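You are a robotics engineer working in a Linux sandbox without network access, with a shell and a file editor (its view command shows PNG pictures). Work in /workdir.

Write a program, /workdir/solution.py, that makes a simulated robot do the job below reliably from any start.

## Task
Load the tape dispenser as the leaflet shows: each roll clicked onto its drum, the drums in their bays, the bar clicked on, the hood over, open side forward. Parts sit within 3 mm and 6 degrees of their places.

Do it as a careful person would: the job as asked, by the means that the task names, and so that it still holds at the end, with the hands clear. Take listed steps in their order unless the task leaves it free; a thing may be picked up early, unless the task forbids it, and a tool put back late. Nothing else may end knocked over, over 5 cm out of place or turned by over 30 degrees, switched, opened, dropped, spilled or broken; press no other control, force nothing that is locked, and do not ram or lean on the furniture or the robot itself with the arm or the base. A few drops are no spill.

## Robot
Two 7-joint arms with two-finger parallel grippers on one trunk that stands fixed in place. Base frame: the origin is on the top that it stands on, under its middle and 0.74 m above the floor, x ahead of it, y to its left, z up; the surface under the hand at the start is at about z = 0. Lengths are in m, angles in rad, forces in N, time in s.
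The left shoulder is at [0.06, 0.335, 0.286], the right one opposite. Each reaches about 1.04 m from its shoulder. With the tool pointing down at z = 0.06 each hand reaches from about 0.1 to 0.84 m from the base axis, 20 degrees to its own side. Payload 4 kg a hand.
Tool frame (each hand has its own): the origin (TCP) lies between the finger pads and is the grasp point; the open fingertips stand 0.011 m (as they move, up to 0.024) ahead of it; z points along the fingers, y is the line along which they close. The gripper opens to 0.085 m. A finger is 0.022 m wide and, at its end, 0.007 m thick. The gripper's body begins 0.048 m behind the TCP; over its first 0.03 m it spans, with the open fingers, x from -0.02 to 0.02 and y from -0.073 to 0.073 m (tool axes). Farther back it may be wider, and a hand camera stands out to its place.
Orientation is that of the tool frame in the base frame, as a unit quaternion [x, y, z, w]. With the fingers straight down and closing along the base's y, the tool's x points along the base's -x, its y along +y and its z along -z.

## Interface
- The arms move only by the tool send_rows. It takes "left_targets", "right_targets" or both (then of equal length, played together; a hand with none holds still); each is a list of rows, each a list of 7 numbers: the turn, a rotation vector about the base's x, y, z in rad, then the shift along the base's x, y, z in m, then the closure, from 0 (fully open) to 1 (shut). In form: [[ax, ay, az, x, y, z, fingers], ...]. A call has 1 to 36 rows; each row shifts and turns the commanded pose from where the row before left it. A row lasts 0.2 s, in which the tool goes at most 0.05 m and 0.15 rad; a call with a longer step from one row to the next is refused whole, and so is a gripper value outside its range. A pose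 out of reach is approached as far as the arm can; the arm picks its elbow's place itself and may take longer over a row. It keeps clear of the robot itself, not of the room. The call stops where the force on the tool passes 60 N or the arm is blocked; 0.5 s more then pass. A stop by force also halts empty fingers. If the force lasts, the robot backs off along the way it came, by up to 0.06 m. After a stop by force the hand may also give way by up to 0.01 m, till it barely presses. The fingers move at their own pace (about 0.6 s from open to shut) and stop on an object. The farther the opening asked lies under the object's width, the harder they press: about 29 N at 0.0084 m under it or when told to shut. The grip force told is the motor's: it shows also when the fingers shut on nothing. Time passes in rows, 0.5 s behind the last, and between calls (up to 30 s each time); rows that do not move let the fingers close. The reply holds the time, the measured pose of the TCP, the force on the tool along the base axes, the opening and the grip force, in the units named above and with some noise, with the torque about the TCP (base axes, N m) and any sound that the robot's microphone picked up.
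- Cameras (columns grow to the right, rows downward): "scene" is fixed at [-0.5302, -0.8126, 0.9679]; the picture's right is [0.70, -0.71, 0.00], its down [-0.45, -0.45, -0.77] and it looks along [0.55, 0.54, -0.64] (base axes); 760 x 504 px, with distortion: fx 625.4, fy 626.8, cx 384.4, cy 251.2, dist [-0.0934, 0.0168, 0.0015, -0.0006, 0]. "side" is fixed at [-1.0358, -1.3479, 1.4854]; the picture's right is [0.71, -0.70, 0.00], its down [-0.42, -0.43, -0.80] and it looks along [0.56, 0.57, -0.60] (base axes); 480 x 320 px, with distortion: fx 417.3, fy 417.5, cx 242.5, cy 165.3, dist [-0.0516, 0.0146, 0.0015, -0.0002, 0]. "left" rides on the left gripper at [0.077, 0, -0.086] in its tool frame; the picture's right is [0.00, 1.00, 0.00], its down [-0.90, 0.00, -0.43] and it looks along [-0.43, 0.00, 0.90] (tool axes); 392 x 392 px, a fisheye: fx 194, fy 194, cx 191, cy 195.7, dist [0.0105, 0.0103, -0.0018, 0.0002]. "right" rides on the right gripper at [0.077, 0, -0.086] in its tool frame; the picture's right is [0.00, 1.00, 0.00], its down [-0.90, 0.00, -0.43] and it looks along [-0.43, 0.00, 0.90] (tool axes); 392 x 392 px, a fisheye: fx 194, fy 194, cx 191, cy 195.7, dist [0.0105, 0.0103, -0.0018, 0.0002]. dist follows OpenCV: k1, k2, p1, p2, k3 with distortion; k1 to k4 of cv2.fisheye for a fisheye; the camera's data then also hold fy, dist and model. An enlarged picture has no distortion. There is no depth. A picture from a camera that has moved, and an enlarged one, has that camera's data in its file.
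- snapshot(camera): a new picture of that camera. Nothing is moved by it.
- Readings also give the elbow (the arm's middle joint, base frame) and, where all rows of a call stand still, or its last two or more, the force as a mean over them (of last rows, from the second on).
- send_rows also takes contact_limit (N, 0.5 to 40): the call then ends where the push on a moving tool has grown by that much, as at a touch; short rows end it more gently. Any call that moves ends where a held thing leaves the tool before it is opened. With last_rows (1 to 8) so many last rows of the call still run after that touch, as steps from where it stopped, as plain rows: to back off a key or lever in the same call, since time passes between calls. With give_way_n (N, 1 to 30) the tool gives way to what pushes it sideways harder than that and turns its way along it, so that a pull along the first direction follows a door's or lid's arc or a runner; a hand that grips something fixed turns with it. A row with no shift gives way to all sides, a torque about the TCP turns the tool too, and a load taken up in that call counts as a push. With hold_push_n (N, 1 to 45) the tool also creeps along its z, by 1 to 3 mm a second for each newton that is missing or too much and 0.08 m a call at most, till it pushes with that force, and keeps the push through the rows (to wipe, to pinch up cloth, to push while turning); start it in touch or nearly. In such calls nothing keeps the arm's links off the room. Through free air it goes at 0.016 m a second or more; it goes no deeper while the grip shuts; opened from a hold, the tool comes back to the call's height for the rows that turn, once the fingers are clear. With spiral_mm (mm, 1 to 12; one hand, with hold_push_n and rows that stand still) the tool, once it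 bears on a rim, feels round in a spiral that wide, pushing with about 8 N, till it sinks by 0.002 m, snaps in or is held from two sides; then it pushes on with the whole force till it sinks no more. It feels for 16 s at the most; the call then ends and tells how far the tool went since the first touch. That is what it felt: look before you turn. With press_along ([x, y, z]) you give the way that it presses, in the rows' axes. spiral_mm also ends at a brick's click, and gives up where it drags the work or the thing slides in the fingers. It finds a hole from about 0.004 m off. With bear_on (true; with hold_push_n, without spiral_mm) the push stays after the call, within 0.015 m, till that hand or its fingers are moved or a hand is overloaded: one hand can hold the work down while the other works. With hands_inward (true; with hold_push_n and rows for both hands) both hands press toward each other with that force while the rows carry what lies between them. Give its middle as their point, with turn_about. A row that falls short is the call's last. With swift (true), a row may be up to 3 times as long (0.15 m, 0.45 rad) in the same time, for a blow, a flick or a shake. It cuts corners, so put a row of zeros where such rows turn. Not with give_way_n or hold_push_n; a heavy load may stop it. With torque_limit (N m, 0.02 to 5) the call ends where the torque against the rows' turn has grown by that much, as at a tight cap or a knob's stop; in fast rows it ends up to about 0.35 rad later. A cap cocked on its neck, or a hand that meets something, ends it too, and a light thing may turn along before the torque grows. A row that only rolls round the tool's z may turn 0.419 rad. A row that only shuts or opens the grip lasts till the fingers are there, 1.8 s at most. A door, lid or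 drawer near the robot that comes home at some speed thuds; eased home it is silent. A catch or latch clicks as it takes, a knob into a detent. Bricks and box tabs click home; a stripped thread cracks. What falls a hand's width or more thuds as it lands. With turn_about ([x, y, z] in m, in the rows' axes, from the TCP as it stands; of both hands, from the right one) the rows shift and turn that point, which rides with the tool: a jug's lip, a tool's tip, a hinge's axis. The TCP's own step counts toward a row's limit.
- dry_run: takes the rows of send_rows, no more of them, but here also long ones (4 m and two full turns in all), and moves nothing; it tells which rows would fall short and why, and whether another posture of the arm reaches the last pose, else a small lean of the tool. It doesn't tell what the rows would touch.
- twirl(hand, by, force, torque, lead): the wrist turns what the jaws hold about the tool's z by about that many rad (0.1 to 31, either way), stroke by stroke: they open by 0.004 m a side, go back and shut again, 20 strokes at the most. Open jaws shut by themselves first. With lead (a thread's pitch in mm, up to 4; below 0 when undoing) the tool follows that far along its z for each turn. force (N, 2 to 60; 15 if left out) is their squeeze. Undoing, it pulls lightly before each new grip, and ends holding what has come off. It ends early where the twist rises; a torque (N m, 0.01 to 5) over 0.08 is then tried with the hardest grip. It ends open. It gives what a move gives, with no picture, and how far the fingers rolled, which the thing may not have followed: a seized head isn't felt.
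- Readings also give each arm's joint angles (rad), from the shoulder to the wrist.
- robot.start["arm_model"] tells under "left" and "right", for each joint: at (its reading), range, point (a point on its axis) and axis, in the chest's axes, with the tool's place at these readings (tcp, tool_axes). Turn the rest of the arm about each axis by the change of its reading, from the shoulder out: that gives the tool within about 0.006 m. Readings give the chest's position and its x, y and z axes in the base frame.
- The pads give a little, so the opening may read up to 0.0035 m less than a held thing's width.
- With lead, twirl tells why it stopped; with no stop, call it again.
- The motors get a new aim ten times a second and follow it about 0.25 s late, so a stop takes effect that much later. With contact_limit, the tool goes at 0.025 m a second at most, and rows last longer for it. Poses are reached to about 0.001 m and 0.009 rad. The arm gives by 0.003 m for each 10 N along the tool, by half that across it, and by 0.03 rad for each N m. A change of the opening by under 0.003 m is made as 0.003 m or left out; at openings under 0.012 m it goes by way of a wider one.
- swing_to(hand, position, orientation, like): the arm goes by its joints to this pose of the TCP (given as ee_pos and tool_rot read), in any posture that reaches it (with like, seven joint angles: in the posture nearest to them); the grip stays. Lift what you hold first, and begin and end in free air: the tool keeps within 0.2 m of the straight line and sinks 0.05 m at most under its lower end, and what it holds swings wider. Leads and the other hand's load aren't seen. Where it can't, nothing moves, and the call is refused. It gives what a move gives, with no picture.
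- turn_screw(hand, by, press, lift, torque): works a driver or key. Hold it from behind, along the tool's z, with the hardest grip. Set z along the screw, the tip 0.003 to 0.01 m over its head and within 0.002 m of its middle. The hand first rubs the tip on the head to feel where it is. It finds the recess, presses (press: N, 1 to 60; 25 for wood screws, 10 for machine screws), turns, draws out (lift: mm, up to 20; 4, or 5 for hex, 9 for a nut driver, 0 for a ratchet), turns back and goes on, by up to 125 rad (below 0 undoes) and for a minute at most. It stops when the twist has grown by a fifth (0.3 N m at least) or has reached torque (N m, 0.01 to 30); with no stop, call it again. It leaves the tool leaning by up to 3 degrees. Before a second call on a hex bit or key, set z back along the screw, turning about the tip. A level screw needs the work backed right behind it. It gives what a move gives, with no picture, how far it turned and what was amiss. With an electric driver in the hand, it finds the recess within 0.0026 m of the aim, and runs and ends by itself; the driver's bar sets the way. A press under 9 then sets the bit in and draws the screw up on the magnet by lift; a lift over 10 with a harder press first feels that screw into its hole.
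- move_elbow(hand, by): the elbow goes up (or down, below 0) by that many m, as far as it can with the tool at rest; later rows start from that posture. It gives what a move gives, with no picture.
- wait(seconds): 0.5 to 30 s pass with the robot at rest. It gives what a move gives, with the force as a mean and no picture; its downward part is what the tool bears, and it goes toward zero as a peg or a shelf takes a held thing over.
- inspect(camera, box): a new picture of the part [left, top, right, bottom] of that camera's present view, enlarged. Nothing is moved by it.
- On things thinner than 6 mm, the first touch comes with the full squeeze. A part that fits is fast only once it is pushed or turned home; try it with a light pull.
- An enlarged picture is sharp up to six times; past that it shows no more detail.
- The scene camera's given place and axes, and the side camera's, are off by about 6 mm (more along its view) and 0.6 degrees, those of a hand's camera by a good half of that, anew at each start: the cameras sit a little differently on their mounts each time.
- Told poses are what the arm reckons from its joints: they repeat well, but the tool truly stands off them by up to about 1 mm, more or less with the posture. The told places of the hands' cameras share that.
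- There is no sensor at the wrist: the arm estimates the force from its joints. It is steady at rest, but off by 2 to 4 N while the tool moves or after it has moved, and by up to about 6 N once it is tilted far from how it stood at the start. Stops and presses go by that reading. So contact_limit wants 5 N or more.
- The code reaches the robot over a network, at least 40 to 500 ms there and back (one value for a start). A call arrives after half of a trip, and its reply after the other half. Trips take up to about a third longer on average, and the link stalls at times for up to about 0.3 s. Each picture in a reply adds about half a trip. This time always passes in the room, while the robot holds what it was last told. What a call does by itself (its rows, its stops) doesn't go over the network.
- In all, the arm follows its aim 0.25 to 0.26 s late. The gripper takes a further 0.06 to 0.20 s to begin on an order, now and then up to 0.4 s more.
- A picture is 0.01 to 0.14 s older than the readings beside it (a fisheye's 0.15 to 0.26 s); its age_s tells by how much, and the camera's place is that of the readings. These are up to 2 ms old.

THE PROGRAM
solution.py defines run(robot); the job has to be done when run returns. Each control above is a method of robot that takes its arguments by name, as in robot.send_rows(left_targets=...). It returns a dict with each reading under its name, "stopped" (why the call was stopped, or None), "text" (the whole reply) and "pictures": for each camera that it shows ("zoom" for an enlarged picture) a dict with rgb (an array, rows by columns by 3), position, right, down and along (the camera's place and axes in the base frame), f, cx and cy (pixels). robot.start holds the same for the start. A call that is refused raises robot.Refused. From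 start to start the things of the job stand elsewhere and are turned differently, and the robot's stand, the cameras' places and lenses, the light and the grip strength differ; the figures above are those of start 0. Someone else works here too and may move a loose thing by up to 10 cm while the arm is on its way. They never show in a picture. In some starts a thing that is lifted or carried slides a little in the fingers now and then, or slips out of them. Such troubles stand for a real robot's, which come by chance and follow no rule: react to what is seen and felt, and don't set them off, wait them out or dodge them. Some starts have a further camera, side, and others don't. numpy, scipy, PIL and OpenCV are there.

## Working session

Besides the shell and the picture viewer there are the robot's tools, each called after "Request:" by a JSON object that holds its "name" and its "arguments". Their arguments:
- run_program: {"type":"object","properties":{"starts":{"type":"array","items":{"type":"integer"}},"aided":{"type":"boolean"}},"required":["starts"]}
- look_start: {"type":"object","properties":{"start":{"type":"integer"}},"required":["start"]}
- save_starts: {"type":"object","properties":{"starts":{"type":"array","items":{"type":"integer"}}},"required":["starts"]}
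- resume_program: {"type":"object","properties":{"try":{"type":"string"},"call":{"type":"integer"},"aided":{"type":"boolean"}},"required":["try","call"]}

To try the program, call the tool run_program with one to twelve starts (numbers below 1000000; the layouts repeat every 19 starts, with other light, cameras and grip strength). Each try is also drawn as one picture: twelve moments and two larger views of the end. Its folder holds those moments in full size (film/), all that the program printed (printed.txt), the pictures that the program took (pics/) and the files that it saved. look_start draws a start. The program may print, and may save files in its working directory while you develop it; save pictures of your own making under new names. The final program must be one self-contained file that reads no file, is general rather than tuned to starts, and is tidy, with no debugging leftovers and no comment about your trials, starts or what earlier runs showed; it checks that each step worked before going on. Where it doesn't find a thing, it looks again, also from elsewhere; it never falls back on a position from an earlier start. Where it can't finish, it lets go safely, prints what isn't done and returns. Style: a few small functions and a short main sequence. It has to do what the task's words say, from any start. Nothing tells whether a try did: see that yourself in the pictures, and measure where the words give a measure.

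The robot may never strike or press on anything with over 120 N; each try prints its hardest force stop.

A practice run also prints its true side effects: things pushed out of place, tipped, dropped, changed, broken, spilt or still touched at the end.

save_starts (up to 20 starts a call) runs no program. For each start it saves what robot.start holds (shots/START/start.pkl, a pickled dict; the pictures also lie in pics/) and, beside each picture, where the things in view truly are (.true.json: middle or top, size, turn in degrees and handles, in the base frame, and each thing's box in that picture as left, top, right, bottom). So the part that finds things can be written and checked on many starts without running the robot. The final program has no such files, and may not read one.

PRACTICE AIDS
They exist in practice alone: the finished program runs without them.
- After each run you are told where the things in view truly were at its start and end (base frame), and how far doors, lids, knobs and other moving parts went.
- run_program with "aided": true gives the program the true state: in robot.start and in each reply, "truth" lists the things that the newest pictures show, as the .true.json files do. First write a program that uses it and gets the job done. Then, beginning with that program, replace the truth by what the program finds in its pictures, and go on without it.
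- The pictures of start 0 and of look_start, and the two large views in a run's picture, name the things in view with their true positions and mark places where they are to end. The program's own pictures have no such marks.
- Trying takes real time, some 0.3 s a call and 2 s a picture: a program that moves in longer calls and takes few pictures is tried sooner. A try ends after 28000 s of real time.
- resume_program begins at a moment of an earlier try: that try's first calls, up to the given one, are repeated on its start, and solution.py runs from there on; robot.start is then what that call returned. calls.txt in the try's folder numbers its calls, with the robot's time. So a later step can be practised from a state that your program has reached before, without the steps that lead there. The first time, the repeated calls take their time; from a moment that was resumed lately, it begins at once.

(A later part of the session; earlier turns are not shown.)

```bash
cd /workdir; cat > dev/ev.sh <<'E'
#!/bin/bash
# ev.sh RUN: events of each start
for d in /workdir/runs/$1*; do echo "== ${d##*/}"; grep -E 'DROP|PRINT|MOVED|Traceback|Error|END|examine|-> study' $d/log.txt | awk -v t0=${2:-0} '$1>=t0' | sed 's/; trying again//; s/ -> study//; s/PRINT //; s/  */ /g' | awk '{ if ($2=="True"||$2=="False") {if (last!="") printf " %s", substr($2,1,1)} else {printf "\n%s", substr($0,1,90); last=$2} }'; echo; done
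E
chmod +x dev/ev.sh; dev/ev.sh 025
```

```text
== 025_start13

 262.3 DROP loaded yellow drum [ 0.38 -0. 0.21] 10deg
 265.7 the loaded yellow drum isn't where it was
 276.9 the loaded yellow drum slipped out
 295.3 examine loaded yellow drum [0.38 0. 0.02] T
 414.5 the red drum isn't where it was T
 431.6 DROP red drum [0.36 0.31 0.14] 0deg
 434.0 the red drum slipped out
 455.8 examine red drum [0.36 0.31 0.02] T
 587.1 DROP loaded red drum [0.34 0.11 0.25] 75deg
 589.7 the loaded red drum slipped out
 613.0 examine loaded red drum [0.46 0. 0.05] T
 833.0 DROP loaded blue drum [ 0.29 -0.11 0.22] 96deg
 835.6 the loaded blue drum slipped out
 850.2 examine loaded blue drum [ 0.3 -0.12 0.05] T
 927.6 no way to carry the bar to its place T
 927.6 no way to carry the bar to its place T
 927.6 no way to carry the bar to its place T
 927.6 no way to carry the bar to its place T
 956.1 DROP bar [ 0.21 -0.41 0.14] 3deg
 961.5 the bar slipped out
 986.3 examine bar [ 0.19 -0.42 0.01] T
 1024.6 the right hand was held up
 1027.8 no way to carry the bar to its place T
 1036.4 no way to carry the bar to its place T
 1044.1 no way to carry the bar to its place F
 1104.2 examine bar [ 0.19 -0.42 0.01] T
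 1208.6 the bar didn't click; beginning the step anew T
 1224.3 the bar didn't click; beginning the step anew T
 1239.8 the bar didn't click; beginning the step anew T
 1255.5 Giving up: the bar didn't click. Not done: the bar, the hood.
 1255.5 END cpu 208.427454651
== 025_start14

 212.1 DROP 12 mm roll [0.38 0.42 0.12] 1deg
 320.9 DROP loaded yellow drum [0.27 0.14 0.34] 42deg
 327.9 the loaded yellow drum isn't where it was
 339.4 the loaded yellow drum slipped out
 360.2 examine loaded yellow drum [0.36 0.08 0.12] F
 381.5 examine loaded yellow drum [ 0.24 -0.47 0.09] F
 402.6 examine loaded yellow drum [0.27 0.07 0.06] T
 658.1 DROP loaded red drum [0.39 0. 0.18] 90deg
 670.1 the loaded red drum slipped out T
 695.5 the blue drum isn't where it was T
 731.0 DROP blue drum [0.4 0.21 0.15] 1deg
 743.4 the blue drum slipped out T
 785.9 DROP 36 mm roll [0.4 0.21 0.06] 1deg
 931.2 DROP bar [ 0.3 -0.01 0.08] 1deg
 937.9 the bar slipped out T
 1073.6 the hood isn't where it was T
 1165.2 DROP hood [ 0.39 -0.01 0.16] 1deg
 1168.0 the hood slipped out
 1190.6 examine hood [0.18 0.12 0.14] F
 1208.1 examine hood [0.32 0.16 0.14] F
 1225.6 examine hood [ 0.32 -0.3 0.14] F
 1296.6 examine hood [ 0.15 -0.74 0.07] F
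 1313.7 examine hood [ 0.18 -0.69 0.08] F
 1331.4 examine hood [ 0.09 -0.7 0.08] F
 1364.7 the hood can't be found; beginning the step anew
 1420.1 examine hood [ 0.16 -0.76 0.08] F
 1448.3 examine hood [-0.22 0.02 0.07] F
 1575.5 examine hood [ 0.12 -0.76 0.07] F
 1606.9 the hood can't be found; beginning the step anew
 1651.9 examine hood [ 0.49 -0.77 0.07] F
 1681.7 examine hood [ 0.52 -0.73 0.07] T
 1700.8 no way to carry the hood to its place F
 1760.7 examine hood [ 0.21 -0.72 0.14] F
 1791.5 examine hood [ 0.32 -0.75 0.08] F
 1808.0 examine hood [ 0.34 -0.97 0.14] F
 1890.0 examine hood [ 0.49 -0.77 0.07] F
 1922.0 examine hood [ 0.52 -0.73 0.07] T
 1940.8 no way to carry the hood to its place F
 1987.5 examine hood [ 0.26 -0.56 0.14] F
 2015.1 examine hood [ 0.21 -0.57 0.14] F
 2027.6 examine hood [ 0.38 -0.72 0.07] F
 2117.0 examine hood [-0.21 0.02 0.07] F
 2189.3 examine hood [ 0.05 -0.01 0.08] F
 2262.4 examine hood [-0.21 -0.08 0.07] F
 2306.0 the hood can't be found; beginning the step anew
 2358.7 examine hood [0.3 1.01 0.08]
 2375.1 MOVED leaflet [ -15. 1232. 0.] F
 2396.4 examine hood [0.31 1.05 0.07] F
 2412.8 examine hood [-0.21 0.02 0.07]
 2449.9 MOVED leaflet [ 15. -1232. 0.] F
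 2633.0 Giving up: the hood can't be found. Not done: the hood.
 2633.0 END cpu 864.852171842
== 025_start16

 362.6 DROP 24 mm roll [0.35 0.07 0.14] 0deg
 402.8 the red drum isn't where it was F
 441.2 examine red drum [0.37 0.04 0.03] F
 459.4 examine red drum [0.37 0.11 0.03] F
 490.3 examine red drum [0.41 0.03 0.05] F
 557.4 examine red drum [ 0.3 -0.32 0.03] F
 585.9 examine red drum [0.37 0.05 0.05] F
 614.5 examine red drum [ 0.57 -1.03 0.03] F
 634.9 the red drum can't be found; beginning the step anew
 725.9 examine red drum [-0.26 -0.89 0.05] F
 755.5 examine red drum [ 0.12 -0.98 0.05] F
 779.2 examine red drum [ 0.3 -0.99 0.05] F
 800.4 the red drum can't be found; beginning the step anew
 844.8 examine red drum [ 0.14 -0.98 0.05] F
 876.4 examine red drum [ 0.33 -0.32 0.03] F
 895.6 examine red drum [ 0.39 -1.04 0.03] F
 917.0 the red drum can't be found; beginning the step anew
 954.6 examine red drum [ 0.3 -0.34 0.05] F
 983.5 examine red drum [ 0.34 -1.01 0.05] F
 1003.4 examine red drum [0.62 0.56 0.03]
 1010.1 MOVED leaflet [ -6. 1198. 0.] F
 1017.1 Giving up: the red drum can't be found. Not done: the red drum with its roll, the 
 1017.1 END cpu 240.817790985
== 025_start17

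 536.3 DROP loaded red drum [ 0.27 -0.17 0.32] 10deg
 539.2 the loaded red drum isn't where it was
 550.9 the loaded red drum slipped out
 569.6 examine loaded red drum [ 0.19 -0.15 0.03] T
 805.3 DROP 36 mm roll [ 0.36 -0.35 0.15] 0deg
 818.3 the 36 mm roll slipped out
 851.3 examine 36 mm roll [0.1 0.43 0.09] F
 873.7 examine 36 mm roll [0.57 0.33 0.06] F
 947.9 examine 36 mm roll [0.52 0.33 0.12] F
 1014.4 examine 36 mm roll [ 0.37 -0.34 0.02] T
 1260.9 the bar slipped out
 1285.3 examine bar [ 0.19 -0.06 0.01] T
 1386.1 the bar didn't click; beginning the step anew T
 1406.4 the bar didn't click; beginning the step anew T
 1426.3 the bar didn't click; beginning the step anew T
 1445.9 Giving up: the bar didn't click. Not done: the bar, the hood.
 1445.9 END cpu 178.129091291
```

```bash
cd /workdir; grep -E 'FAIL|!!' /tmp/fallen.txt | cut -c1-210; wc -l /tmp/fallen.txt
```

```text
11 /tmp/fallen.txt
```

```bash
cd /workdir; awk '$1>355 && $1<462' runs/025_start16/log.txt | cut -c1-165 | grep -v 'travel' | head -48; echo; awk '$1>1160 && $1<1226' runs/025_start13/log.txt | cut -c1-165 | grep -v 'travel' | head -40
```

```text
  356.0 put 24 mm roll left
  359.8 locate_load 8.4 2.0
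  359.8   fit#71 24 mm roll l1 share 0.71 d [-1.89 -0.53 -1.57] 0.5deg err [-2.27  0.34 -0.74] tilt 0.5/1 yaw 0.9/-174.0 0.1s
  359.8   fit#72 24 mm roll l1 share 0.70 d [-2.04 -0.28 -2.03] 0.3deg err [-2.42  0.59 -1.2 ] tilt 0.3/1 yaw 0.7/-174.0 0.1s
  359.8   fit#73 red drum l1 share 0.80 d [-0.3   1.26  1.77] 0.8deg err [-1.67  0.98 -0.07] tilt 0.2/0 yaw 46.3/-89.0 0.1s
  362.6 DROP 24 mm roll [0.35 0.07 0.14] 0deg
  365.2 sink off [-0.    0.39 80.41] [ 0.04 -0.09 -0.35]
  372.3  -> sink True off [-0.3   0.59 -1.79] [0.16 0.03 0.11] F [1.1, -0.6, -1.1]
  372.3 locate_load 6.7 0.6
  372.3   fit#74 24 mm roll l1 share 0.43 d [ 4.08 -2.95 -9.16] 4.1deg err [-0.99 -0.41  8.09] tilt 3.6/16 yaw -0.0/-170.0 0.1s
  372.3   fit#75 24 mm roll l1 share 0.65 d [  3.32  -1.86 -16.58] 17.7deg err [-1.76  0.69  0.68] tilt 17.7/16 yaw 1.1/-170.0 0.1s
  372.3   fit#76 red drum l1 share 0.78 d [-0.23  1.22  1.13] 0.5deg err [-1.9   1.2   1.05] tilt 0.2/0 yaw 46.7/-89.0 0.1s
  375.7 sink off [ 0.28 -0.06 -2.99] [ 0.11 -0.01 -0.24]
  376.5  -> sink True off [-0.52  0.34 -0.79] [-0.01 -0.01 -0.26] F [1.1, -0.7, -0.7]
  380.4   fit#77 24 mm roll l1 share 0.45 d [ 3.14 -0.94  0.23] 2.8deg err [-0.74  3.21 -9.72] tilt 2.9/16 yaw 1.8/-172.0 0.1s
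  380.4   fit#78 24 mm roll l1 share 0.80 d [ 2.84 -3.17  9.65] 14.7deg err [-1.05  0.97 -0.3 ] tilt 14.9/16 yaw 2.7/-172.0 0.1s
  380.4   offsets 24 mm roll 4.3 -4.4 14.7
  380.4 pick 24 mm roll
  388.0   fit#79 24 mm roll l1 share 0.93 d [ 1.77 -1.69  0.39] 0.8deg err [ 0.73 -0.71  0.09] tilt 15.7/16 yaw 3.0/-172.0 0.1s
  389.9   fit#80 24 mm roll l1 share 0.92 d [-0.32 -0.84  0.18] 0.3deg err [ 0.41 -1.55  0.27] tilt 16.0/16 yaw 3.1/-172.0 0.1s
  392.5   hold off [ 0.06 -0.16 -0.07] [ 0.73  0.81  0.04  1.59  0.03  1.03 -2.32]
  399.1 put 24 mm roll left
  402.8 locate_load 8.9 1.6
  402.8   fit#81 24 mm roll l1 share 0.81 d [-0.13 -1.31 -1.5 ] 0.9deg err [-0.24 -1.9  -0.74] tilt 1.0/1 yaw 2.2/-173.0 0.1s
  402.8   fit#82 red drum l1 share 0.03 d [ 0.29 -0.11  0.08] 0.0deg err [ -0.61   0.09 -98.87] tilt 0.2/13 yaw 46.7/-91.0 0.1s
  402.8   fit#83 red drum l1 share 0.15 d [15.36 -8.75  0.46] 15.5deg err [ 14.46  -8.55 -98.48] tilt 0.2/13 yaw 62.2/-91.0 0.1s
  402.8 PRINT the red drum isn't where it was; trying again
  404.4 find red drum
  404.4 study red drum [0.35 0.07 0.03]
  412.0 judge 
  412.0   fit#84 red drum r1 share 0.10 d [ 1.67 -1.41  0.29] 3.6deg err [  51.77 -311.21 -339.65] tilt 2.1/11 yaw 49.4/-35.0 0.1s
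  412.0  -> judge 0.10 0.10
  416.9 judge 
  416.9   fit#85 red drum r2 share 0.24 d [ 1.09 -0.6  -0.41] 1.6deg err [  51.19 -310.4  -339.36] tilt 0.4/10 yaw 45.2/-35.0 0.1s
  416.9  -> judge 0.24 0.24
  422.1 judge 
  422.1   fit#86 red drum r3 share 0.04 d [ 2.88 13.55 -3.24] 6.0deg err [  52.98 -296.26 -342.18] tilt 3.7/9 yaw 41.9/-35.0 0.2s
  422.1  -> judge 0.04 0.04
  422.1  -> study False
  441.2   cands [(0.022, 0.37, 0.06), (0.019, 0.37, 0.13), (0.015, 0.42, 0.01), (0.014, 0.32, 0.08)] 2.8s
  441.2 examine red drum [0.37 0.04 0.03]
  459.4   fit#87 red drum r3 share 0.04 d [ -3.57 -13.42   8.42] 5.4deg err [  70.58 -350.65 -327.64] tilt 97.9/6 yaw -5.0/-34.0 0.2s
  459.4   fit#88 red drum r3 share 0.40 d [ 1.14  3.35 -4.92] 12.1deg err [  88.15 -327.23 -359.48] tilt 92.9/6 yaw 117.8/-34.0 0.2s
  459.4   fit#89 red drum r3 share 0.30 d [0.24 1.82 2.34] 9.3deg err [  87.06 -325.98 -337.55] tilt 92.7/6 yaw -92.2/-34.0 0.2s
  459.4   fit#90 red drum r3 share 0.30 d [ 0.96  2.71 -2.61] 6.6deg err [  86.92 -325.62 -334.42] tilt 92.7/6 yaw 87.7/-34.0 0.2s
  459.4   fit#91 red drum r3 share 0.30 d [-0.05  2.12  0.75] 8.0deg err [  87.12 -326.25 -338.89] tilt 92.7/6 yaw -92.5/-34.0 0.2s
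  459.4   fit#92 red drum r3 share 0.30 d [-0.27  1.78 -0.55] 7.3deg err [  87.24 -327.05 -340.94] tilt 92.8/6 yaw -92.3/-34.0 0.2s
  459.4   fit#93 red drum r3 share 0.30 d [ 2.22  2.76 -1.53] 9.7deg err [  87.2  -323.14 -340.32] tilt 92.8/6 yaw 87.7/-34.0 0.1s

 1161.8 put bar left
 1172.3 locate_load 16.0 32.7
 1172.3   fit#220 bar l1 share 0.76 d [-1.37  1.74 -1.1 ] 1.0deg err [ 1.12 -0.79 -0.17] tilt 178.2/179 yaw -173.0/7.0 0.0s
 1172.3   fit#221 dispenser l1 share 0.65 d [ 0.36  1.01 -0.35] 0.3deg err [0.34 0.37 0.01] tilt 0.5/0 yaw 7.6/8.0 0.1s
 1172.3   fit#222 dispenser l1 share 0.66 d [ 0.33  1.35 -0.86] 0.3deg err [ 0.31  0.71 -0.51] tilt 0.5/0 yaw 7.6/8.0 0.1s
 1175.0 sink off [ 0.46 -0.24 63.93] [ 0.21 -0.34  0.22]
 1180.8  -> sink True off [ 0.06  0.16 -0.47] [-0.15 -0.13 -0.24] F [0.0, -0.4, 1.3]
 1180.8 locate_load 16.0 32.7
 1180.8   fit#223 bar l1 share 0.92 d [-0.12  0.24 -0.39] 0.4deg err [ 0.54  0.47 -0.27] tilt 179.2/179 yaw -172.3/8.0 0.0s
 1180.8   fit#224 dispenser l1 share 0.66 d [0.15 0.27 0.28] 0.1deg err [0.5  0.64 0.28] tilt 0.5/0 yaw 7.6/8.0 0.1s
 1180.8   fit#225 dispenser l1 share 0.66 d [0.17 0.26 0.38] 0.1deg err [0.51 0.64 0.38] tilt 0.5/0 yaw 7.6/8.0 0.1s
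 1180.8 sink off [-0.28  0.11 18.79] [-0.12 -0.32  0.1 ]
 1183.5  -> sink True off [ 0.22 -0.09 -0.91] [-0.15  0.13  0.11] F [-0.5, 0.8, 1.5]
 1184.4   width left 16.0/32.7 -> 25.3/0.0
 1187.4   fit#226 bar l1 share 0.96 d [-0.65 -0.15 -1.64] 1.0deg err [ 0.03  0.26 -0.69] tilt 178.5/180 yaw -172.4/8.0 0.1s
 1187.4   offsets bar 0.7 -1.6 1.0
 1187.4 press bar
 1196.1   fit#227 dispenser l1 share 0.47 d [-0.37 -0.62 -0.24] 0.5deg err [0.13 0.02 0.04] tilt 0.9/0 yaw 7.6/8.0 0.1s
 1196.1   fit#228 dispenser l1 share 0.49 d [-0.38 -0.63 -0.35] 0.5deg err [ 0.12  0.01 -0.07] tilt 0.9/0 yaw 7.6/8.0 0.1s
 1197.3 sink off [ 0.32 -0.27 42.35] [0.24 0.   0.14]
 1201.7    ! send_rows stopped in row 18 (left hand): the force on the tool changed by as much as was asked; the   
 1201.7  -> sink True off [ 0.22 -0.07  0.75] [-0.17  0.06 -0.03] F [-0.6, -1.0, 1.8]
 1207.4    ! send_rows stopped in row 2 (left hand): the held thing left the tool; the commanded pose is now the   
 1208.6  -> press click False
 1208.6 PRINT the bar didn't click; beginning the step anew
 1208.6 find bar
 1208.6 study bar [ 0.23 -0.06  0.06]
 1208.6 judge 
 1208.6   fit#229 bar r2 share 0.89 d [-0.59 -0.38  0.51] 1.5deg err [-0.55 -0.12 -0.19] tilt 179.4/180 yaw -172.5/8.0 0.1s
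 1208.6  -> judge 0.89 0.89
 1208.6  -> study True
 1208.6   offsets bar 0.8 -1.2 0.5
 1208.6 press bar
 1211.4   fit#230 dispenser l1 share 0.49 d [-0.07  0.27 -0.15] 0.4deg err [ 0.06  0.29 -0.11] tilt 1.1/0 yaw 7.4/8.0 0.1s
 1211.4   fit#231 dispenser l1 share 0.49 d [-0.08  0.27 -0.19] 0.4deg err [ 0.05  0.28 -0.15] tilt 1.1/0 yaw 7.3/8.0 0.1s
 1212.6 sink off [-0.4  -0.15 41.6 ] [ 0.22  0.23 -0.06]
 1217.0    ! send_rows stopped in row 18 (left hand): the force on the tool changed by as much as was asked; the   
 1217.0  -> sink True off [-0.1   0.15  1.  ] [-0.32 -0.21 -0.07] F [0.0, 0.4, 2.3]
 1223.2    ! send_rows stopped in row 2 (left hand): the held thing left the tool; the commanded pose is now the   
 1224.3  -> press click False
```

```bash
cd /workdir; cat /tmp/fallen.txt | cut -c1-200; ps aux | grep fallen | head -3; awk '$1>920 && $1<1050' runs/025_start13/log.txt | cut -c1-165 | grep -vE 'judge|study' | grep -vE 'fit#(18|19)' | head -50; grep -E 'fit#.* bar' runs/025_start17/log.txt | tail -12 | cut -c1-140 | sed -n '1p;5p;12p'
```

```text
0 yellow drum 180 [0.44 0.1 ] OK 13s | yellow R0 > L90 v0
0 yellow drum 19 [ 0.26 -0.19] OK 2s | yellow L19 v0
0 yellow drum 98 [ 0.27 -0.14] OK 2s | yellow L40 v58
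0 yellow drum 148 [ 0.29 -0.18] OK 6s | yellow R8 > L105 v0
Traceback (most recent call last):
  File "/workdir/dev/fallen.py", line 22, in <module>
    _p(n,name,f'{np.degrees(np.arccos(p[2,2])):.0f}',t.centre[:2]*0+p[:2,3],res,f'{time.time()-t0:.0f}s',' '.join(out)[:170],flush=True)
                                                     ^^^^^^^^
  File "<string>", line 781, in centre
  File "<string>", line 69, in carry
TypeError: 'NoneType' object is not subscriptable
agent     5371  0.0  0.0   4320  2692 ?        S    16:12   0:00 grep fallen
  920.2 sink off [-0.31 -0.29 21.33] [-0.14  0.24  0.31]
  922.5    ! send_rows stopped in row 9 (left hand): the force on the tool changed by as much as was asked; the c  
  923.7  -> sink True off [-0.11 -0.39  0.73] [ 0.2  -0.12  0.04] F [-0.1, 0.3, 3.4]
  924.7   width left 31.2/32.4 -> 46.4/0.0
  927.6   fit#173 loaded blue drum l1 share 0.75 d [-0.92  0.21 -0.24] 1.4deg err [-0.28 -1.18 -0.23] tilt 90.3/90 yaw 96.4/97.0 0.1s
  927.6   offsets loaded blue drum 0.9 -0.2 0.7
  927.6   offsets bar 353.5 -58.6 66.0
  927.6 pick bar
  927.6 PRINT no way to carry the bar to its place; trying again
  927.6 find bar
  927.6   fit#174 bar r1 share 0.91 d [1.02 2.4  1.44] 2.4deg err [-0.11  0.76 -4.3 ] tilt 2.3/0 yaw 121.5/121.0 0.1s
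  927.6   offsets bar 351.1 -57.2 65.9
  927.6 pick bar
  927.6 PRINT no way to carry the bar to its place; trying again
  927.6 find bar
  927.6   fit#175 bar r1 share 0.87 d [-0.29  0.61 -1.04] 1.1deg err [-0.4   1.37 -5.34] tilt 3.3/0 yaw 121.5/121.0 0.1s
  927.6   offsets bar 350.5 -58.2 66.0
  927.6 pick bar
  927.6 PRINT no way to carry the bar to its place; trying again
  927.6 find bar
  927.6   fit#176 bar r1 share 0.87 d [-0.14  0.35 -1.07] 0.4deg err [-0.54  1.72 -6.41] tilt 3.6/0 yaw 121.6/121.0 0.1s
  927.6   offsets bar 350.1 -59.3 66.0
  927.6 pick bar
  927.6 PRINT no way to carry the bar to its place; trying again
  927.6 find bar
  927.6   fit#177 bar r1 share 0.90 d [ 0.29 -0.74  2.55] 1.1deg err [-0.25  0.97 -3.86] tilt 2.6/0 yaw 121.5/121.0 0.1s
  927.6   offsets bar 350.9 -56.7 65.9
  927.6 pick bar
  939.0   width right 0.0/24.3 -> 28.9/0.0
  939.0 travel right [-0.76  0.28  0.    2.32 -0.19  1.07 -0.11] [ 0.19 -0.38  0.16] 31deg
  943.4   fit#178 bar r1 share 0.98 d [ 0.85 -0.29  0.88] 0.4deg err [ 0.6   0.69 -2.98] tilt 3.0/0 yaw 121.4/121.0 0.1s
  945.3   fit#179 bar r1 share 0.95 d [ 0.64 -1.78  1.92] 0.3deg err [ 1.24 -1.09 -1.06] tilt 2.9/0 yaw 121.4/121.0 0.0s
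  947.6   hold off [-0.06 -0.22  0.44] [-0.8   0.7  -0.04  2.41 -0.28  0.56  0.04]
  948.6   width right 28.9/0.1 -> 16.3/32.6
  952.3 put bar right
  952.3 travel right [ 0.78  0.46  0.    1.91 -0.32  1.22 -0.47] [ 0.2  -0.07  0.17] 30deg
  956.1 DROP bar [ 0.21 -0.41  0.14] 3deg
  961.5 PRINT the bar slipped out; trying again
  962.2 find bar
  962.2 travel right [-0.2   0.18 -0.    1.82 -0.18  1.49 -0.35] [ 0.33 -0.33  0.28] 22deg
  964.5 travel left [ 0.72  0.48 -0.01  1.69 -0.94  0.78 -1.93] [ 0.36 -0.18  0.25] 42deg
  968.6 travel right [-1.21  0.32 -0.    2.07 -0.57  1.3  -1.74] [ 0.29 -0.47  0.22] 42deg
  974.8 travel left [1.43 0.48 0.   1.48 0.4  1.03 0.25] [ 0.23 -0.19  0.25] 22deg
  986.3   cands [(0.397, 0.19, -0.42), (0.165, 0.22, -0.1), (0.158, 0.12, -0.08), (0.153, 0.16, -0.1)] 0.9s
  986.3 examine bar [ 0.19 -0.42  0.01]
  986.3 travel right [-0.44  0.24 -0.    2.11 -0.11  1.17 -1.35] [ 0.26 -0.39  0.19] 22deg
  993.1 travel right [0.29 0.38 0.   2.13 0.28 1.33 0.03] [ 0.23 -0.36  0.19] 42deg
  999.3 travel right [-2.09  0.24 -0.    2.41 -0.5   1.15 -0.8 ] [ 0.13 -0.48  0.19] 42deg
 1007.4   offsets bar 359.0 -49.3 59.9
 1007.4 pick bar
 1307.0   fit#227 bar r3 share 0.75 d [ 0.92 -0.91  0.65] 0.4deg err [-0.44 -0.45  1.97] tilt 3.4/180 yaw -45.1/-45.0 0.1s
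 1320.0   fit#231 bar r1 share 0.94 d [ 1.35  0.03 -0.85] 0.8deg err [ 0.72 -0.58  1.05] tilt 4.8/180 yaw -45.1/-45.0 0.0s
 1426.3   fit#248 bar r2 share 0.60 d [-0.41  0.09 -0.09] 2.2deg err [-0.24  0.69  3.75] tilt 2.3/180 yaw -92.8/-92.0 0.1s
```

```bash
cd /workdir; a=$(grep -E 'fit#.* bar' runs/025_start13/log.txt | awk '$1>927 && $1<960' | sed 's/.*fit#\([0-9]*\).*/\1/' | tr '\n' ' '); echo $a; grep -E 'fit#.* bar' runs/023_start10/log.txt | tail -4 | cut -c1-60; grep -E 'fit#.* hood' runs/025_start14/log.txt | awk '$1>1695 && $1<1701' | tail -1 | cut -c1-100
```

```text
174 175 176 177 178 179
  668.6   fit#115 bar r1 share 0.93 d [ 0.19 -0.67 -0.3 ] 0.
  689.0   fit#116 bar r1 share 0.89 d [-0.56 -0.74 -1.46] 0.
  697.9   fit#119 bar r1 share 0.90 d [-0.28  0.03  0.2 ] 0.
  705.2   fit#122 bar r1 share 0.95 d [ 0.33 -0.16 -0.47] 1.
 1700.8   fit#418 hood r3 share 0.54 d [-0.06  0.01  0.01] 0.0deg err [ 116.14 -670.67  -13.77] tilt
```

```bash
cd /workdir; wc -l src/*.py; cat mk.sh; cat src/a_shapes.py src/b_arm.py
```

```text
  297 src/a_shapes.py
  111 src/b_arm.py
  158 src/c_vision.py
  137 src/d_search.py
  101 src/e_things.py
  263 src/f_hand.py
  348 src/g_look.py
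  477 src/h_job.py
 1892 total
#!/bin/bash
cd /workdir; if [ "$1" = final ]; then cat src/*.py > solution.py; else cat src/*.py dev/hook.py > solution.py; fi
if [ "$1" = drop ]; then sed -i "s/^#DROP/_DROP=lambda t: $2/" solution.py; fi
python3 -m py_compile solution.py && (python3 -m pyflakes solution.py 2>/dev/null | head); wc -l solution.py
"""Loads the tape dispenser: rolls onto drums, drums into their bays, then the bar and the hood.

Every thing has a small solid model. The models are found in the pictures by their edges and
colours, and the same models keep the arms clear of the things. A pose is a 4 x 4 matrix.
"""
import itertools
from collections import namedtuple
from functools import lru_cache

import cv2
import numpy as np
from scipy.optimize import least_squares
from scipy.sparse.csgraph import dijkstra
from scipy.spatial import ConvexHull, cKDTree
from scipy.spatial.distance import cdist
from scipy.spatial.transform import Rotation

MM = 0.001
DEG = np.pi / 180
X, Y, Z = np.eye(3)
RANDOM = np.random.default_rng(0)


class Trouble(Exception):
    """A step didn't work out."""


class Missing(Trouble):
    """A thing can't be found."""


class Refusal(Trouble):
    """The robot won't do a call."""


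# ---------------------------------------------------------------- poses

def frame(shift=(0, 0, 0), turn=(0, 0, 0)):
    """A pose, or a stack of them, from a shift and a rotation vector."""
    shift, turn = np.broadcast_arrays(shift, turn)
    pose = np.zeros((*shift.shape[:-1], 4, 4)) + np.eye(4)
    pose[..., :3, :3] = Rotation.from_rotvec(np.array(turn, float).reshape(-1, 3)).as_matrix().reshape(*turn.shape, 3)
    pose[..., :3, 3] = shift
    return pose


def spin(angle, axis=Z):
    return frame(turn=angle * np.asarray(axis))


def raised(pose, height):
    return frame(height * Z) @ pose


def axes_frame(y, z, origin=(0, 0, 0)):
    pose = frame(origin)
    pose[:3, :3] = np.column_stack([np.cross(y, z), y, z])
    return pose


def inverse(pose):
    return np.linalg.inv(pose)


def carry(pose, points):
    """The points as one pose, or each of a stack of poses, places them."""
    points = np.asarray(points, float)
    if points.ndim == 1:
        return pose[..., :3, :3] @ points + pose[..., :3, 3]
    return points @ np.swapaxes(pose[..., :3, :3], -1, -2) + pose[..., None, :3, 3]


def unit(v):
    return v / np.maximum(np.linalg.norm(v, axis=-1, keepdims=True), 1e-12)


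def turn_between(a, b):
    return Rotation.from_matrix(b[..., :3, :3] @ np.swapaxes(a[..., :3, :3], -1, -2)).as_rotvec()


def apart(a, b):
    """Distance and angle between poses."""
    return (np.linalg.norm(a[..., :3, 3] - b[..., :3, 3], axis=-1),
            np.linalg.norm(turn_between(a, b), axis=-1))


# ---------------------------------------------------------------- solid models (sizes in mm)

def box(x0, x1, y0, y1, z0, z1):
    return np.array(list(itertools.product((x0, x1), (y0, y1), (z0, z1))), float)


def circle(x, y, radius, z, count=24):
    angle = np.arange(count) * 2 * np.pi / count
    return np.column_stack([x + radius * np.cos(angle), y + radius * np.sin(angle), z + 0 * angle])


def peg(x, y, radius, z0, z1, top=None, count=24):
    return np.vstack([circle(x, y, radius, z0, count), circle(x, y, top or radius, z1, count)])


def slab(x0, x1, outline):
    """An outline in y and z, drawn out along x."""
    return np.array([(x, y, z) for x in (x0, x1) for y, z in outline], float)


def ring_edges(x, y, radius, z):
    points = circle(x, y, radius, z, max(12, int(2 * radius)))
    out = unit(points - (x, y, z))
    return np.stack([points * MM, np.cross(Z, out), 0 * out + Z, out], 1)


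def hull_edges(hull, step):
    """Samples along the edges: place, direction and the normals of the two faces."""
    samples = []
    for face, (corners, neighbours) in enumerate(zip(hull.simplices, hull.neighbors)):
        for k, other in enumerate(neighbours):
            n1, n2 = hull.equations[[face, other], :3]
            if face < other and n1 @ n2 < 0.9999:
                a, b = hull.points[np.delete(corners, k)]
                count = max(1, round(np.linalg.norm(b - a) / step))
                samples += [(a + (b - a) * (i + 0.5) / count, unit(b - a), n1, n2) for i in range(count)]
    return np.array(samples)


def hull_skin(hull, step=4 * MM):
    samples = []
    for a, b, c in hull.points[hull.simplices]:
        count = int(max(np.linalg.norm([b - a, c - a, c - b], axis=1)) / step) + 1
        u, v = np.nonzero(np.add.outer(np.arange(count + 1), np.arange(count + 1)) <= count)
        samples.append(a + np.outer(u / count, b - a) + np.outer(v / count, c - a))
    return np.vstack(samples)


def thinned(points, step):
    """Indices of one point for each cell of a grid."""
    return np.unique(np.floor(points / step + 0.37), axis=0, return_index=True)[1]


def inside(solids, points):
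    return np.any([np.all(points @ s[:, :3].T + s[:, 3] < 0, 1) for s in solids], 0)


def hidden(solids, points, eye):
    """Which points have one of the convex solids between them and the eye."""
    covered = np.zeros(len(points), bool)
    for planes in solids:
        height = points @ planes[:, :3].T + planes[:, 3] + 0.3 * MM
        rise = (eye - points) @ planes[:, :3].T
        cross = -height / np.where(np.abs(rise) < 1e-12, 1e-12, rise)
        enter = np.where(rise < 0, cross, 0).max(1).clip(0)
        covered |= enter < np.where(rise > -1e-12, cross, 1).min(1).clip(None, 1)
    return covered


class Shape:
    """Convex pieces, given by their corners, with rings drawn on them and patches of colour.

    Creases show from every side; edges of round pieces show only as outlines.
    Clear pieces take up room but hide nothing.
    """

    def __init__(self, pieces, paint, rings=(), drawn=None, clear=(), step=3):
        def hulls(corner_sets):
            return [ConvexHull(corners * MM) for corners in corner_sets]

        self.solids = [np.unique(hull.equations.round(7), axis=0) for hull in hulls(pieces)]
        edges = np.concatenate([hull_edges(hull, step * MM) for hull in hulls(drawn or pieces)])
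        if not drawn:
            place, _, n1, n2 = edges.transpose(1, 0, 2)
            filled = sum(inside(self.solids, place + 0.4 * MM * (i * n1 + j * n2))
                         for i, j in ((1, -1), (1, 1), (-1, 1)))
            edges = edges[filled % 2 == 0]
        sharp = np.sum(edges[:, 2] * edges[:, 3], 1) < 0.9
        self.creases = np.concatenate([edges[sharp]] + [ring_edges(*ring) for ring in rings])
        self.outlines = edges[~sharp]
        skin = np.vstack([hull_skin(hull) for hull in hulls([*pieces, *clear])])
        self.skin = skin[thinned(skin, 3 * MM)]
        self.paint = {colour: np.array(points, float) * MM for colour, points in paint.items()}

    def join(self, other, pose):
        """Takes in another shape that sits on this one."""
        def moved(edges):
            return edges @ pose[:3, :3].T + np.outer((1, 0, 0, 0), pose[:3, 3])

        self.creases = np.concatenate([self.creases, moved(other.creases)])
        self.outlines = np.concatenate([self.outlines, moved(other.outlines)])
        self.skin = np.vstack([self.skin, carry(pose, other.skin)])
        self.solids += [planes @ inverse(pose) for planes in other.solids]
        self.paint.update({colour: carry(pose, points) for colour, points in other.paint.items()})
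        return self

    def visible(self, eye):
        """The edge samples that show from a place given in the shape's own frame."""
        place, _, n1, n2 = self.outlines.transpose(1, 0, 2)
        grazed = np.sum(n1 * (eye - place), 1) * np.sum(n2 * (eye - place), 1) < 0
        edges = np.concatenate([self.creases, self.outlines[grazed]])
        return edges[~hidden(self.solids, edges[:, 0], eye)]


def lattice(xs, ys, z):
    return list(itertools.product(xs, ys, [z]))


ROLL_WIDTH = {"yellow": 12, "red": 24, "blue": 36}
BAY_X = {"yellow": -60, "red": -12, "blue": 48}
AXLE_Y, AXLE_Z = 16, 70
ROLL_OUTER, ROLL_INNER, ROLL_SEAT = 45.5, 38, 13
POST_X, POST_Y, POST_Z = 72, -70, 52
PLATE_Z = 14
HOLES_X, HOLE_FLOOR = (-102, 0, 102), 4
QUARTERS = [spin(k * 90 * DEG) for k in range(4)]


def dispenser_shape():
    pieces = [box(-105, 105, -86, 86, 0, PLATE_Z)]
    for x, web in ((-81, (-7, 0)), (-39, (-1.5, 1.5)), (15, (-1.5, 1.5)), (81, (0, 7))):
        for side in (-1, 1):
            outline = ((5.4, PLATE_Z), (36, PLATE_Z), (17, 84), (10.4, 84), (5.4, 76))
            pieces.append(slab(x - 7, x + 7, [(AXLE_Y + side * y, z) for y, z in outline]))
        pieces.append(box(x - 7, x + 7, AXLE_Y - 5.4, AXLE_Y + 5.4, PLATE_Z, 65))
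        pieces.append(box(x + web[0], x + web[1], AXLE_Y - 5.4, AXLE_Y + 5.4, 65, 76))
    for side in (-1, 1):
        pieces.append(peg(side * POST_X, POST_Y, 6, PLATE_Z, POST_Z))
        pieces.append(peg(side * POST_X, POST_Y, 2.7, POST_Z, 62))
        pieces += [box(side * 88 - 10, side * 88 + 10, y - 2, y + 2, PLATE_Z, 20) for y in (-42, 74.5)]
    dots = {"yellow": -61, "red": -12, "blue": 49}
    paint = {"teal": lattice(range(-96, 97, 24), (-78, -34, 16, 64), PLATE_Z)}
    return Shape(pieces, paint, rings=[(x, -51, 8.5, PLATE_Z) for x in dots.values()], step=4)


def drum_pieces(width):
    top = ROLL_SEAT + width
    spoke = slab(-2, 2, ((0, ROLL_SEAT), (37.5, ROLL_SEAT), (37.5, top - 4), (34.5, top), (0, top)))
    arms = [carry(turn, piece) for turn in QUARTERS for piece in (spoke, box(-5, 5, 0, 43, 10, ROLL_SEAT))]
    return [peg(0, 0, 5, 0, top + 13), peg(0, 0, 10, 10, top)] + arms


def drum_paint(colour):
    top = ROLL_SEAT + ROLL_WIDTH[colour]
    spoke = [(r, 0, top - 1) for r in (6, 14, 22, 30)] + [(r, 0, ROLL_SEAT - 1) for r in (22, 38)] + [(0, 0, top + 8)]
    return {colour: [carry(turn, point) for turn in QUARTERS for point in spoke]}


def roll_shape(width):
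    rims = [circle(0, 0, r, z) for r in (ROLL_INNER + 0.6, ROLL_OUTER - 0.3) for z in (0.3, width - 0.3)]
    pieces = [np.vstack([rim[[k - 1, k]] for rim in rims]) for k in range(24)]
    paint = {"cream": [*circle(0, 0, 41.7, width, 16), *circle(0, 0, 42.5, 0.15 * width, 16)]}
    return Shape(pieces, paint, rings=[(0, 0, ROLL_INNER, z) for z in (0, width)],
                 drawn=[peg(0, 0, ROLL_OUTER, 0, width, count=64)])


def drum_shape(colour):
    return Shape(drum_pieces(ROLL_WIDTH[colour]), drum_paint(colour), step=2.5)


def loaded_shape(colour, pinch=0.0):
    """A drum with its roll, which a grip across its faces makes narrower by a share."""
    width = ROLL_WIDTH[colour]
    return drum_shape(colour).join(roll_shape(width * (1 - pinch)), frame((ROLL_SEAT + width * pinch / 2) * MM * Z))


def bar_shape():
    return Shape([box(-88, 88, -8, 8, -6, 6)], {"steel": lattice(range(-56, 57, 14), [0], 6)},
                 rings=[(x, 0, 3, z) for x in (-POST_X, POST_X) for z in (-6, 6)])


def hood_shape():
    """Of the clear sheets, only the lid's edges show reliably."""
    knob = [peg(0, 0, 11.5, 112, 115), peg(0, 0, 9.5, 115, 135)]
    walls = [box(-92, 92, -55, 55, 0, 112)]
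    lid = [box(x, x + length, -55, 55, 111.9, 112) for x, length in ((-92, 184), (-89, 178))]
    return Shape(knob, {"black": [*circle(0, 0, 4, 132, 6), *circle(0, 0, 4, 122, 6)]},
                 drawn=knob + lid, clear=walls, step=8)


def skirt_shape():
    """The lower edge of the short sheet over the hood's open side."""
    return Shape([box(-89, 89, -52.1, -52, 75, 75.1)], {}, drawn=[box(-89, 89, -52.1, -52, 75, 75.1)], step=12)


def board_shape():
    paint = {"wood": lattice((-140, -70, -35, 35, 70, 140), (-36, -18, 18, 36), PLATE_Z)}
    return Shape([box(-150, 150, -48, 48, 0, PLATE_Z)], paint,
                 rings=[(x, 0, 5.3, PLATE_Z) for x in HOLES_X], step=5)


def leaflet_shape():
    sheet = [(x, -96 + 148 * k, 265 * k) for x in range(-180, 181, 40) for k in (0.12, 0.36, 0.6, 0.84)]
    return Shape([slab(-210, 210, ((-96, 0), (52, 266), (96, 0)))], {"cream": sheet}, step=10)


def carton_shape():
    return Shape([box(-100, 100, -55, 55, 0, 110)], {"wood": lattice(range(-80, 81, 40), (-40, 0, 40), 110)},
                 step=6)


# ---------------------------------------------------------------- the robot's body

SIDES = ("left", "right")
OPEN = 0.085
PAD_HALF = 0.011


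def tip_reach(opening):
    """How far the fingertips stand ahead of the TCP."""
    return 0.011 + np.sqrt(0.0567 ** 2 - (opening / 2 - 0.0055) ** 2) - 0.043


def box_balls(x0, x1, y0, y1, z0, z1, radius):
    """Balls (x, y, z, radius) that fill a box given in mm."""
    spans = [np.linspace(a + radius, b - radius, int(np.ceil((b - a - 2 * radius) / (1.5 * radius))) + 1)
             if b - a > 2 * radius else [(a + b) / 2] for a, b in ((x0, x1), (y0, y1), (z0, z1))]
    return np.array(list(itertools.product(*spans, [radius]))) * MM


def rod_balls(a, b, radius, count):
    """Balls along the line from a to b, or along each of many such lines."""
    centres = a[..., None, :] + np.linspace(0, 1, count)[:, None] * (b - a)[..., None, :]
    return np.concatenate([centres, np.full((*centres.shape[:-1], 1), radius)], -1)


@lru_cache(maxsize=None)
def hand_balls(opening):
    gap, tip = opening / 2 / MM, tip_reach(opening) / MM
    finger = np.vstack([box_balls(-12, 12, gap - 0.5, gap + 8, tip - 16, tip + 0.5, 4.3),
                        box_balls(-12.5, 12.5, gap - 0.5, gap + 13.5, tip - 42, tip - 7, 7),
                        box_balls(-16, 16, gap, gap + 31, tip - 64, tip - 33, 13),
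                        box_balls(-22, 22, 0, 64 + gap / 4, -98, -42, 22)])
    return np.vstack([finger, finger * (1, -1, 1, 1), box_balls(-40, 40, -40, 40, -190, -80, 40),
                      box_balls(-57, -25, -28, 28, -122, -78, 16), box_balls(30, 98, -26, 26, -116, -80, 18),
                      box_balls(30, 78, -48, 48, -168, -132, 18)])


def placed_balls(pose, balls):
    centres = carry(pose, balls[:, :3])
    return np.concatenate([centres, np.broadcast_to(balls[:, 3:], (*centres.shape[:-1], 1))], -1)


MAST = np.vstack([box_balls(-58, 58, -58, 58, -30, 110, 58), box_balls(-130, 90, -45, 45, 60, 130, 35),
                  rod_balls(np.array([0.01, 0, 0.1]), np.array([-0.21, 0, 0.95]), 0.03, 30),
                  box_balls(-260, -120, -80, 80, 850, 980, 60)])


class Chain:
    """Kinematics of one arm, for many postures at once."""

    def __init__(self, start, side):
        model = start["arm_model"][side]
        chest = axes_frame(*np.array(start["chest axes"])[1:], start["chest position"])
        self.zero, self.limits = np.array(model["at"]), np.array(model["range"])
        self.points = carry(chest, model["point"])
        self.axes = unit(np.array(model["axis"]) @ chest[:3, :3].T)
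        self.cross = np.cross(np.eye(3), self.axes[:, None])
        self.tool = chest @ axes_frame(*unit(np.array(model["tool_axes"]))[1:], model["tcp"])
        self.column = rod_balls(self.points[0] * (1, 1, 0), self.points[1] + 0.02 * Z, 0.06, 10)
        self.folded = rod_balls(self.points[1], self.points[1] + 0.3 * Z, 0.085, 6)

    def forward(self, joints):
        """Tool poses, and a point and the axis of each joint."""
        turn = (np.atleast_2d(joints) - self.zero)[..., None, None]
        steps = np.eye(3) + np.sin(turn) * self.cross + (1 - np.cos(turn)) * (self.cross @ self.cross)
        link = np.tile(np.eye(4), (len(turn), 1, 1))
        points, axes = [], []
        for k in range(7):
            points.append(carry(link, self.points[k]))
            axes.append(link[:, :3, :3] @ self.axes[k])
            link[:, :3, :3] = link[:, :3, :3] @ steps[:, k]
            link[:, :3, 3] = points[-1] - link[:, :3, :3] @ self.points[k]
        return link @ self.tool, np.stack(points, 1), np.stack(axes, 1)

    def facing(self, bearing, lean=0.3, bend=1.7):
        """Elbow-up postures toward these bearings, with the tool pointing down."""
        bearing = np.atleast_1d(bearing)
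        joints = np.tile([0, lean, 0, bend, 0, np.pi - lean - bend, 0.0], (len(bearing), 1))
        joints[:, 0] = bearing * self.axes[0, 2]
        return joints

    def solve(self, poses, joints=None):
        """Postures with the elbow up that reach the poses, and which of them do."""
        if joints is None:
            wrist = carry(poses, -0.31 * Z) - self.points[0]
            joints = self.facing(np.arctan2(wrist[:, 1], wrist[:, 0]).clip(-2.6, 2.6))
            tool, _, axes = self.forward(joints)
            joints[:, 6] = np.arctan2(np.sum(np.cross(tool[:, :3, 1], poses[:, :3, 1]) * axes[:, 6], 1),
                                      np.sum(tool[:, :3, 1] * poses[:, :3, 1], 1))
        joints = np.array(np.broadcast_to(joints, (len(poses), 7)))
        for rounds_left in range(28, 0, -1):
            tool, points, axes = self.forward(joints)
            miss = np.hstack([poses[:, :3, 3] - tool[:, :3, 3], 0.3 * turn_between(tool, poses)])
            rates = np.concatenate([np.cross(axes, tool[:, None, :3, 3] - points), 0.3 * axes], 2)
            drift = np.outer(-0.3 * joints[:, 2] * (rounds_left > 5), np.eye(7)[2])
            wanted = miss - np.einsum("nj,nji->ni", drift, rates)
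            damped = np.swapaxes(rates, 1, 2) @ rates + 2e-4 * np.eye(6)
            step = drift + (rates @ np.linalg.solve(damped, wanted[..., None]))[..., 0]
            joints += step / np.maximum(1, np.abs(step).max(1, keepdims=True) / 0.4)
            joints[:, 6] = (joints[:, 6] + np.pi) % (2 * np.pi) - np.pi
            joints[:, :6] = joints[:, :6].clip(self.limits[:6, 0] + 0.04, self.limits[:6, 1] - 0.04)
        return joints, (np.linalg.norm(miss, axis=1) < 0.5 * MM) & (np.abs(joints[:, 6]) < 2.9)

    def balls(self, joints, carried):
        """The moving links, then the balls that ride with the tool."""
        tool, points, _ = self.forward(joints)
        shoulder, elbow, wrist = points[:, 1], points[:, 3], points[:, 5]
        return np.concatenate([rod_balls(shoulder, elbow, 0.064, 10)[:, 2:], rod_balls(elbow, wrist, 0.058, 8),
                               rod_balls(wrist, carry(tool, -0.19 * Z), 0.05, 4), placed_balls(tool, carried)], 1)
```

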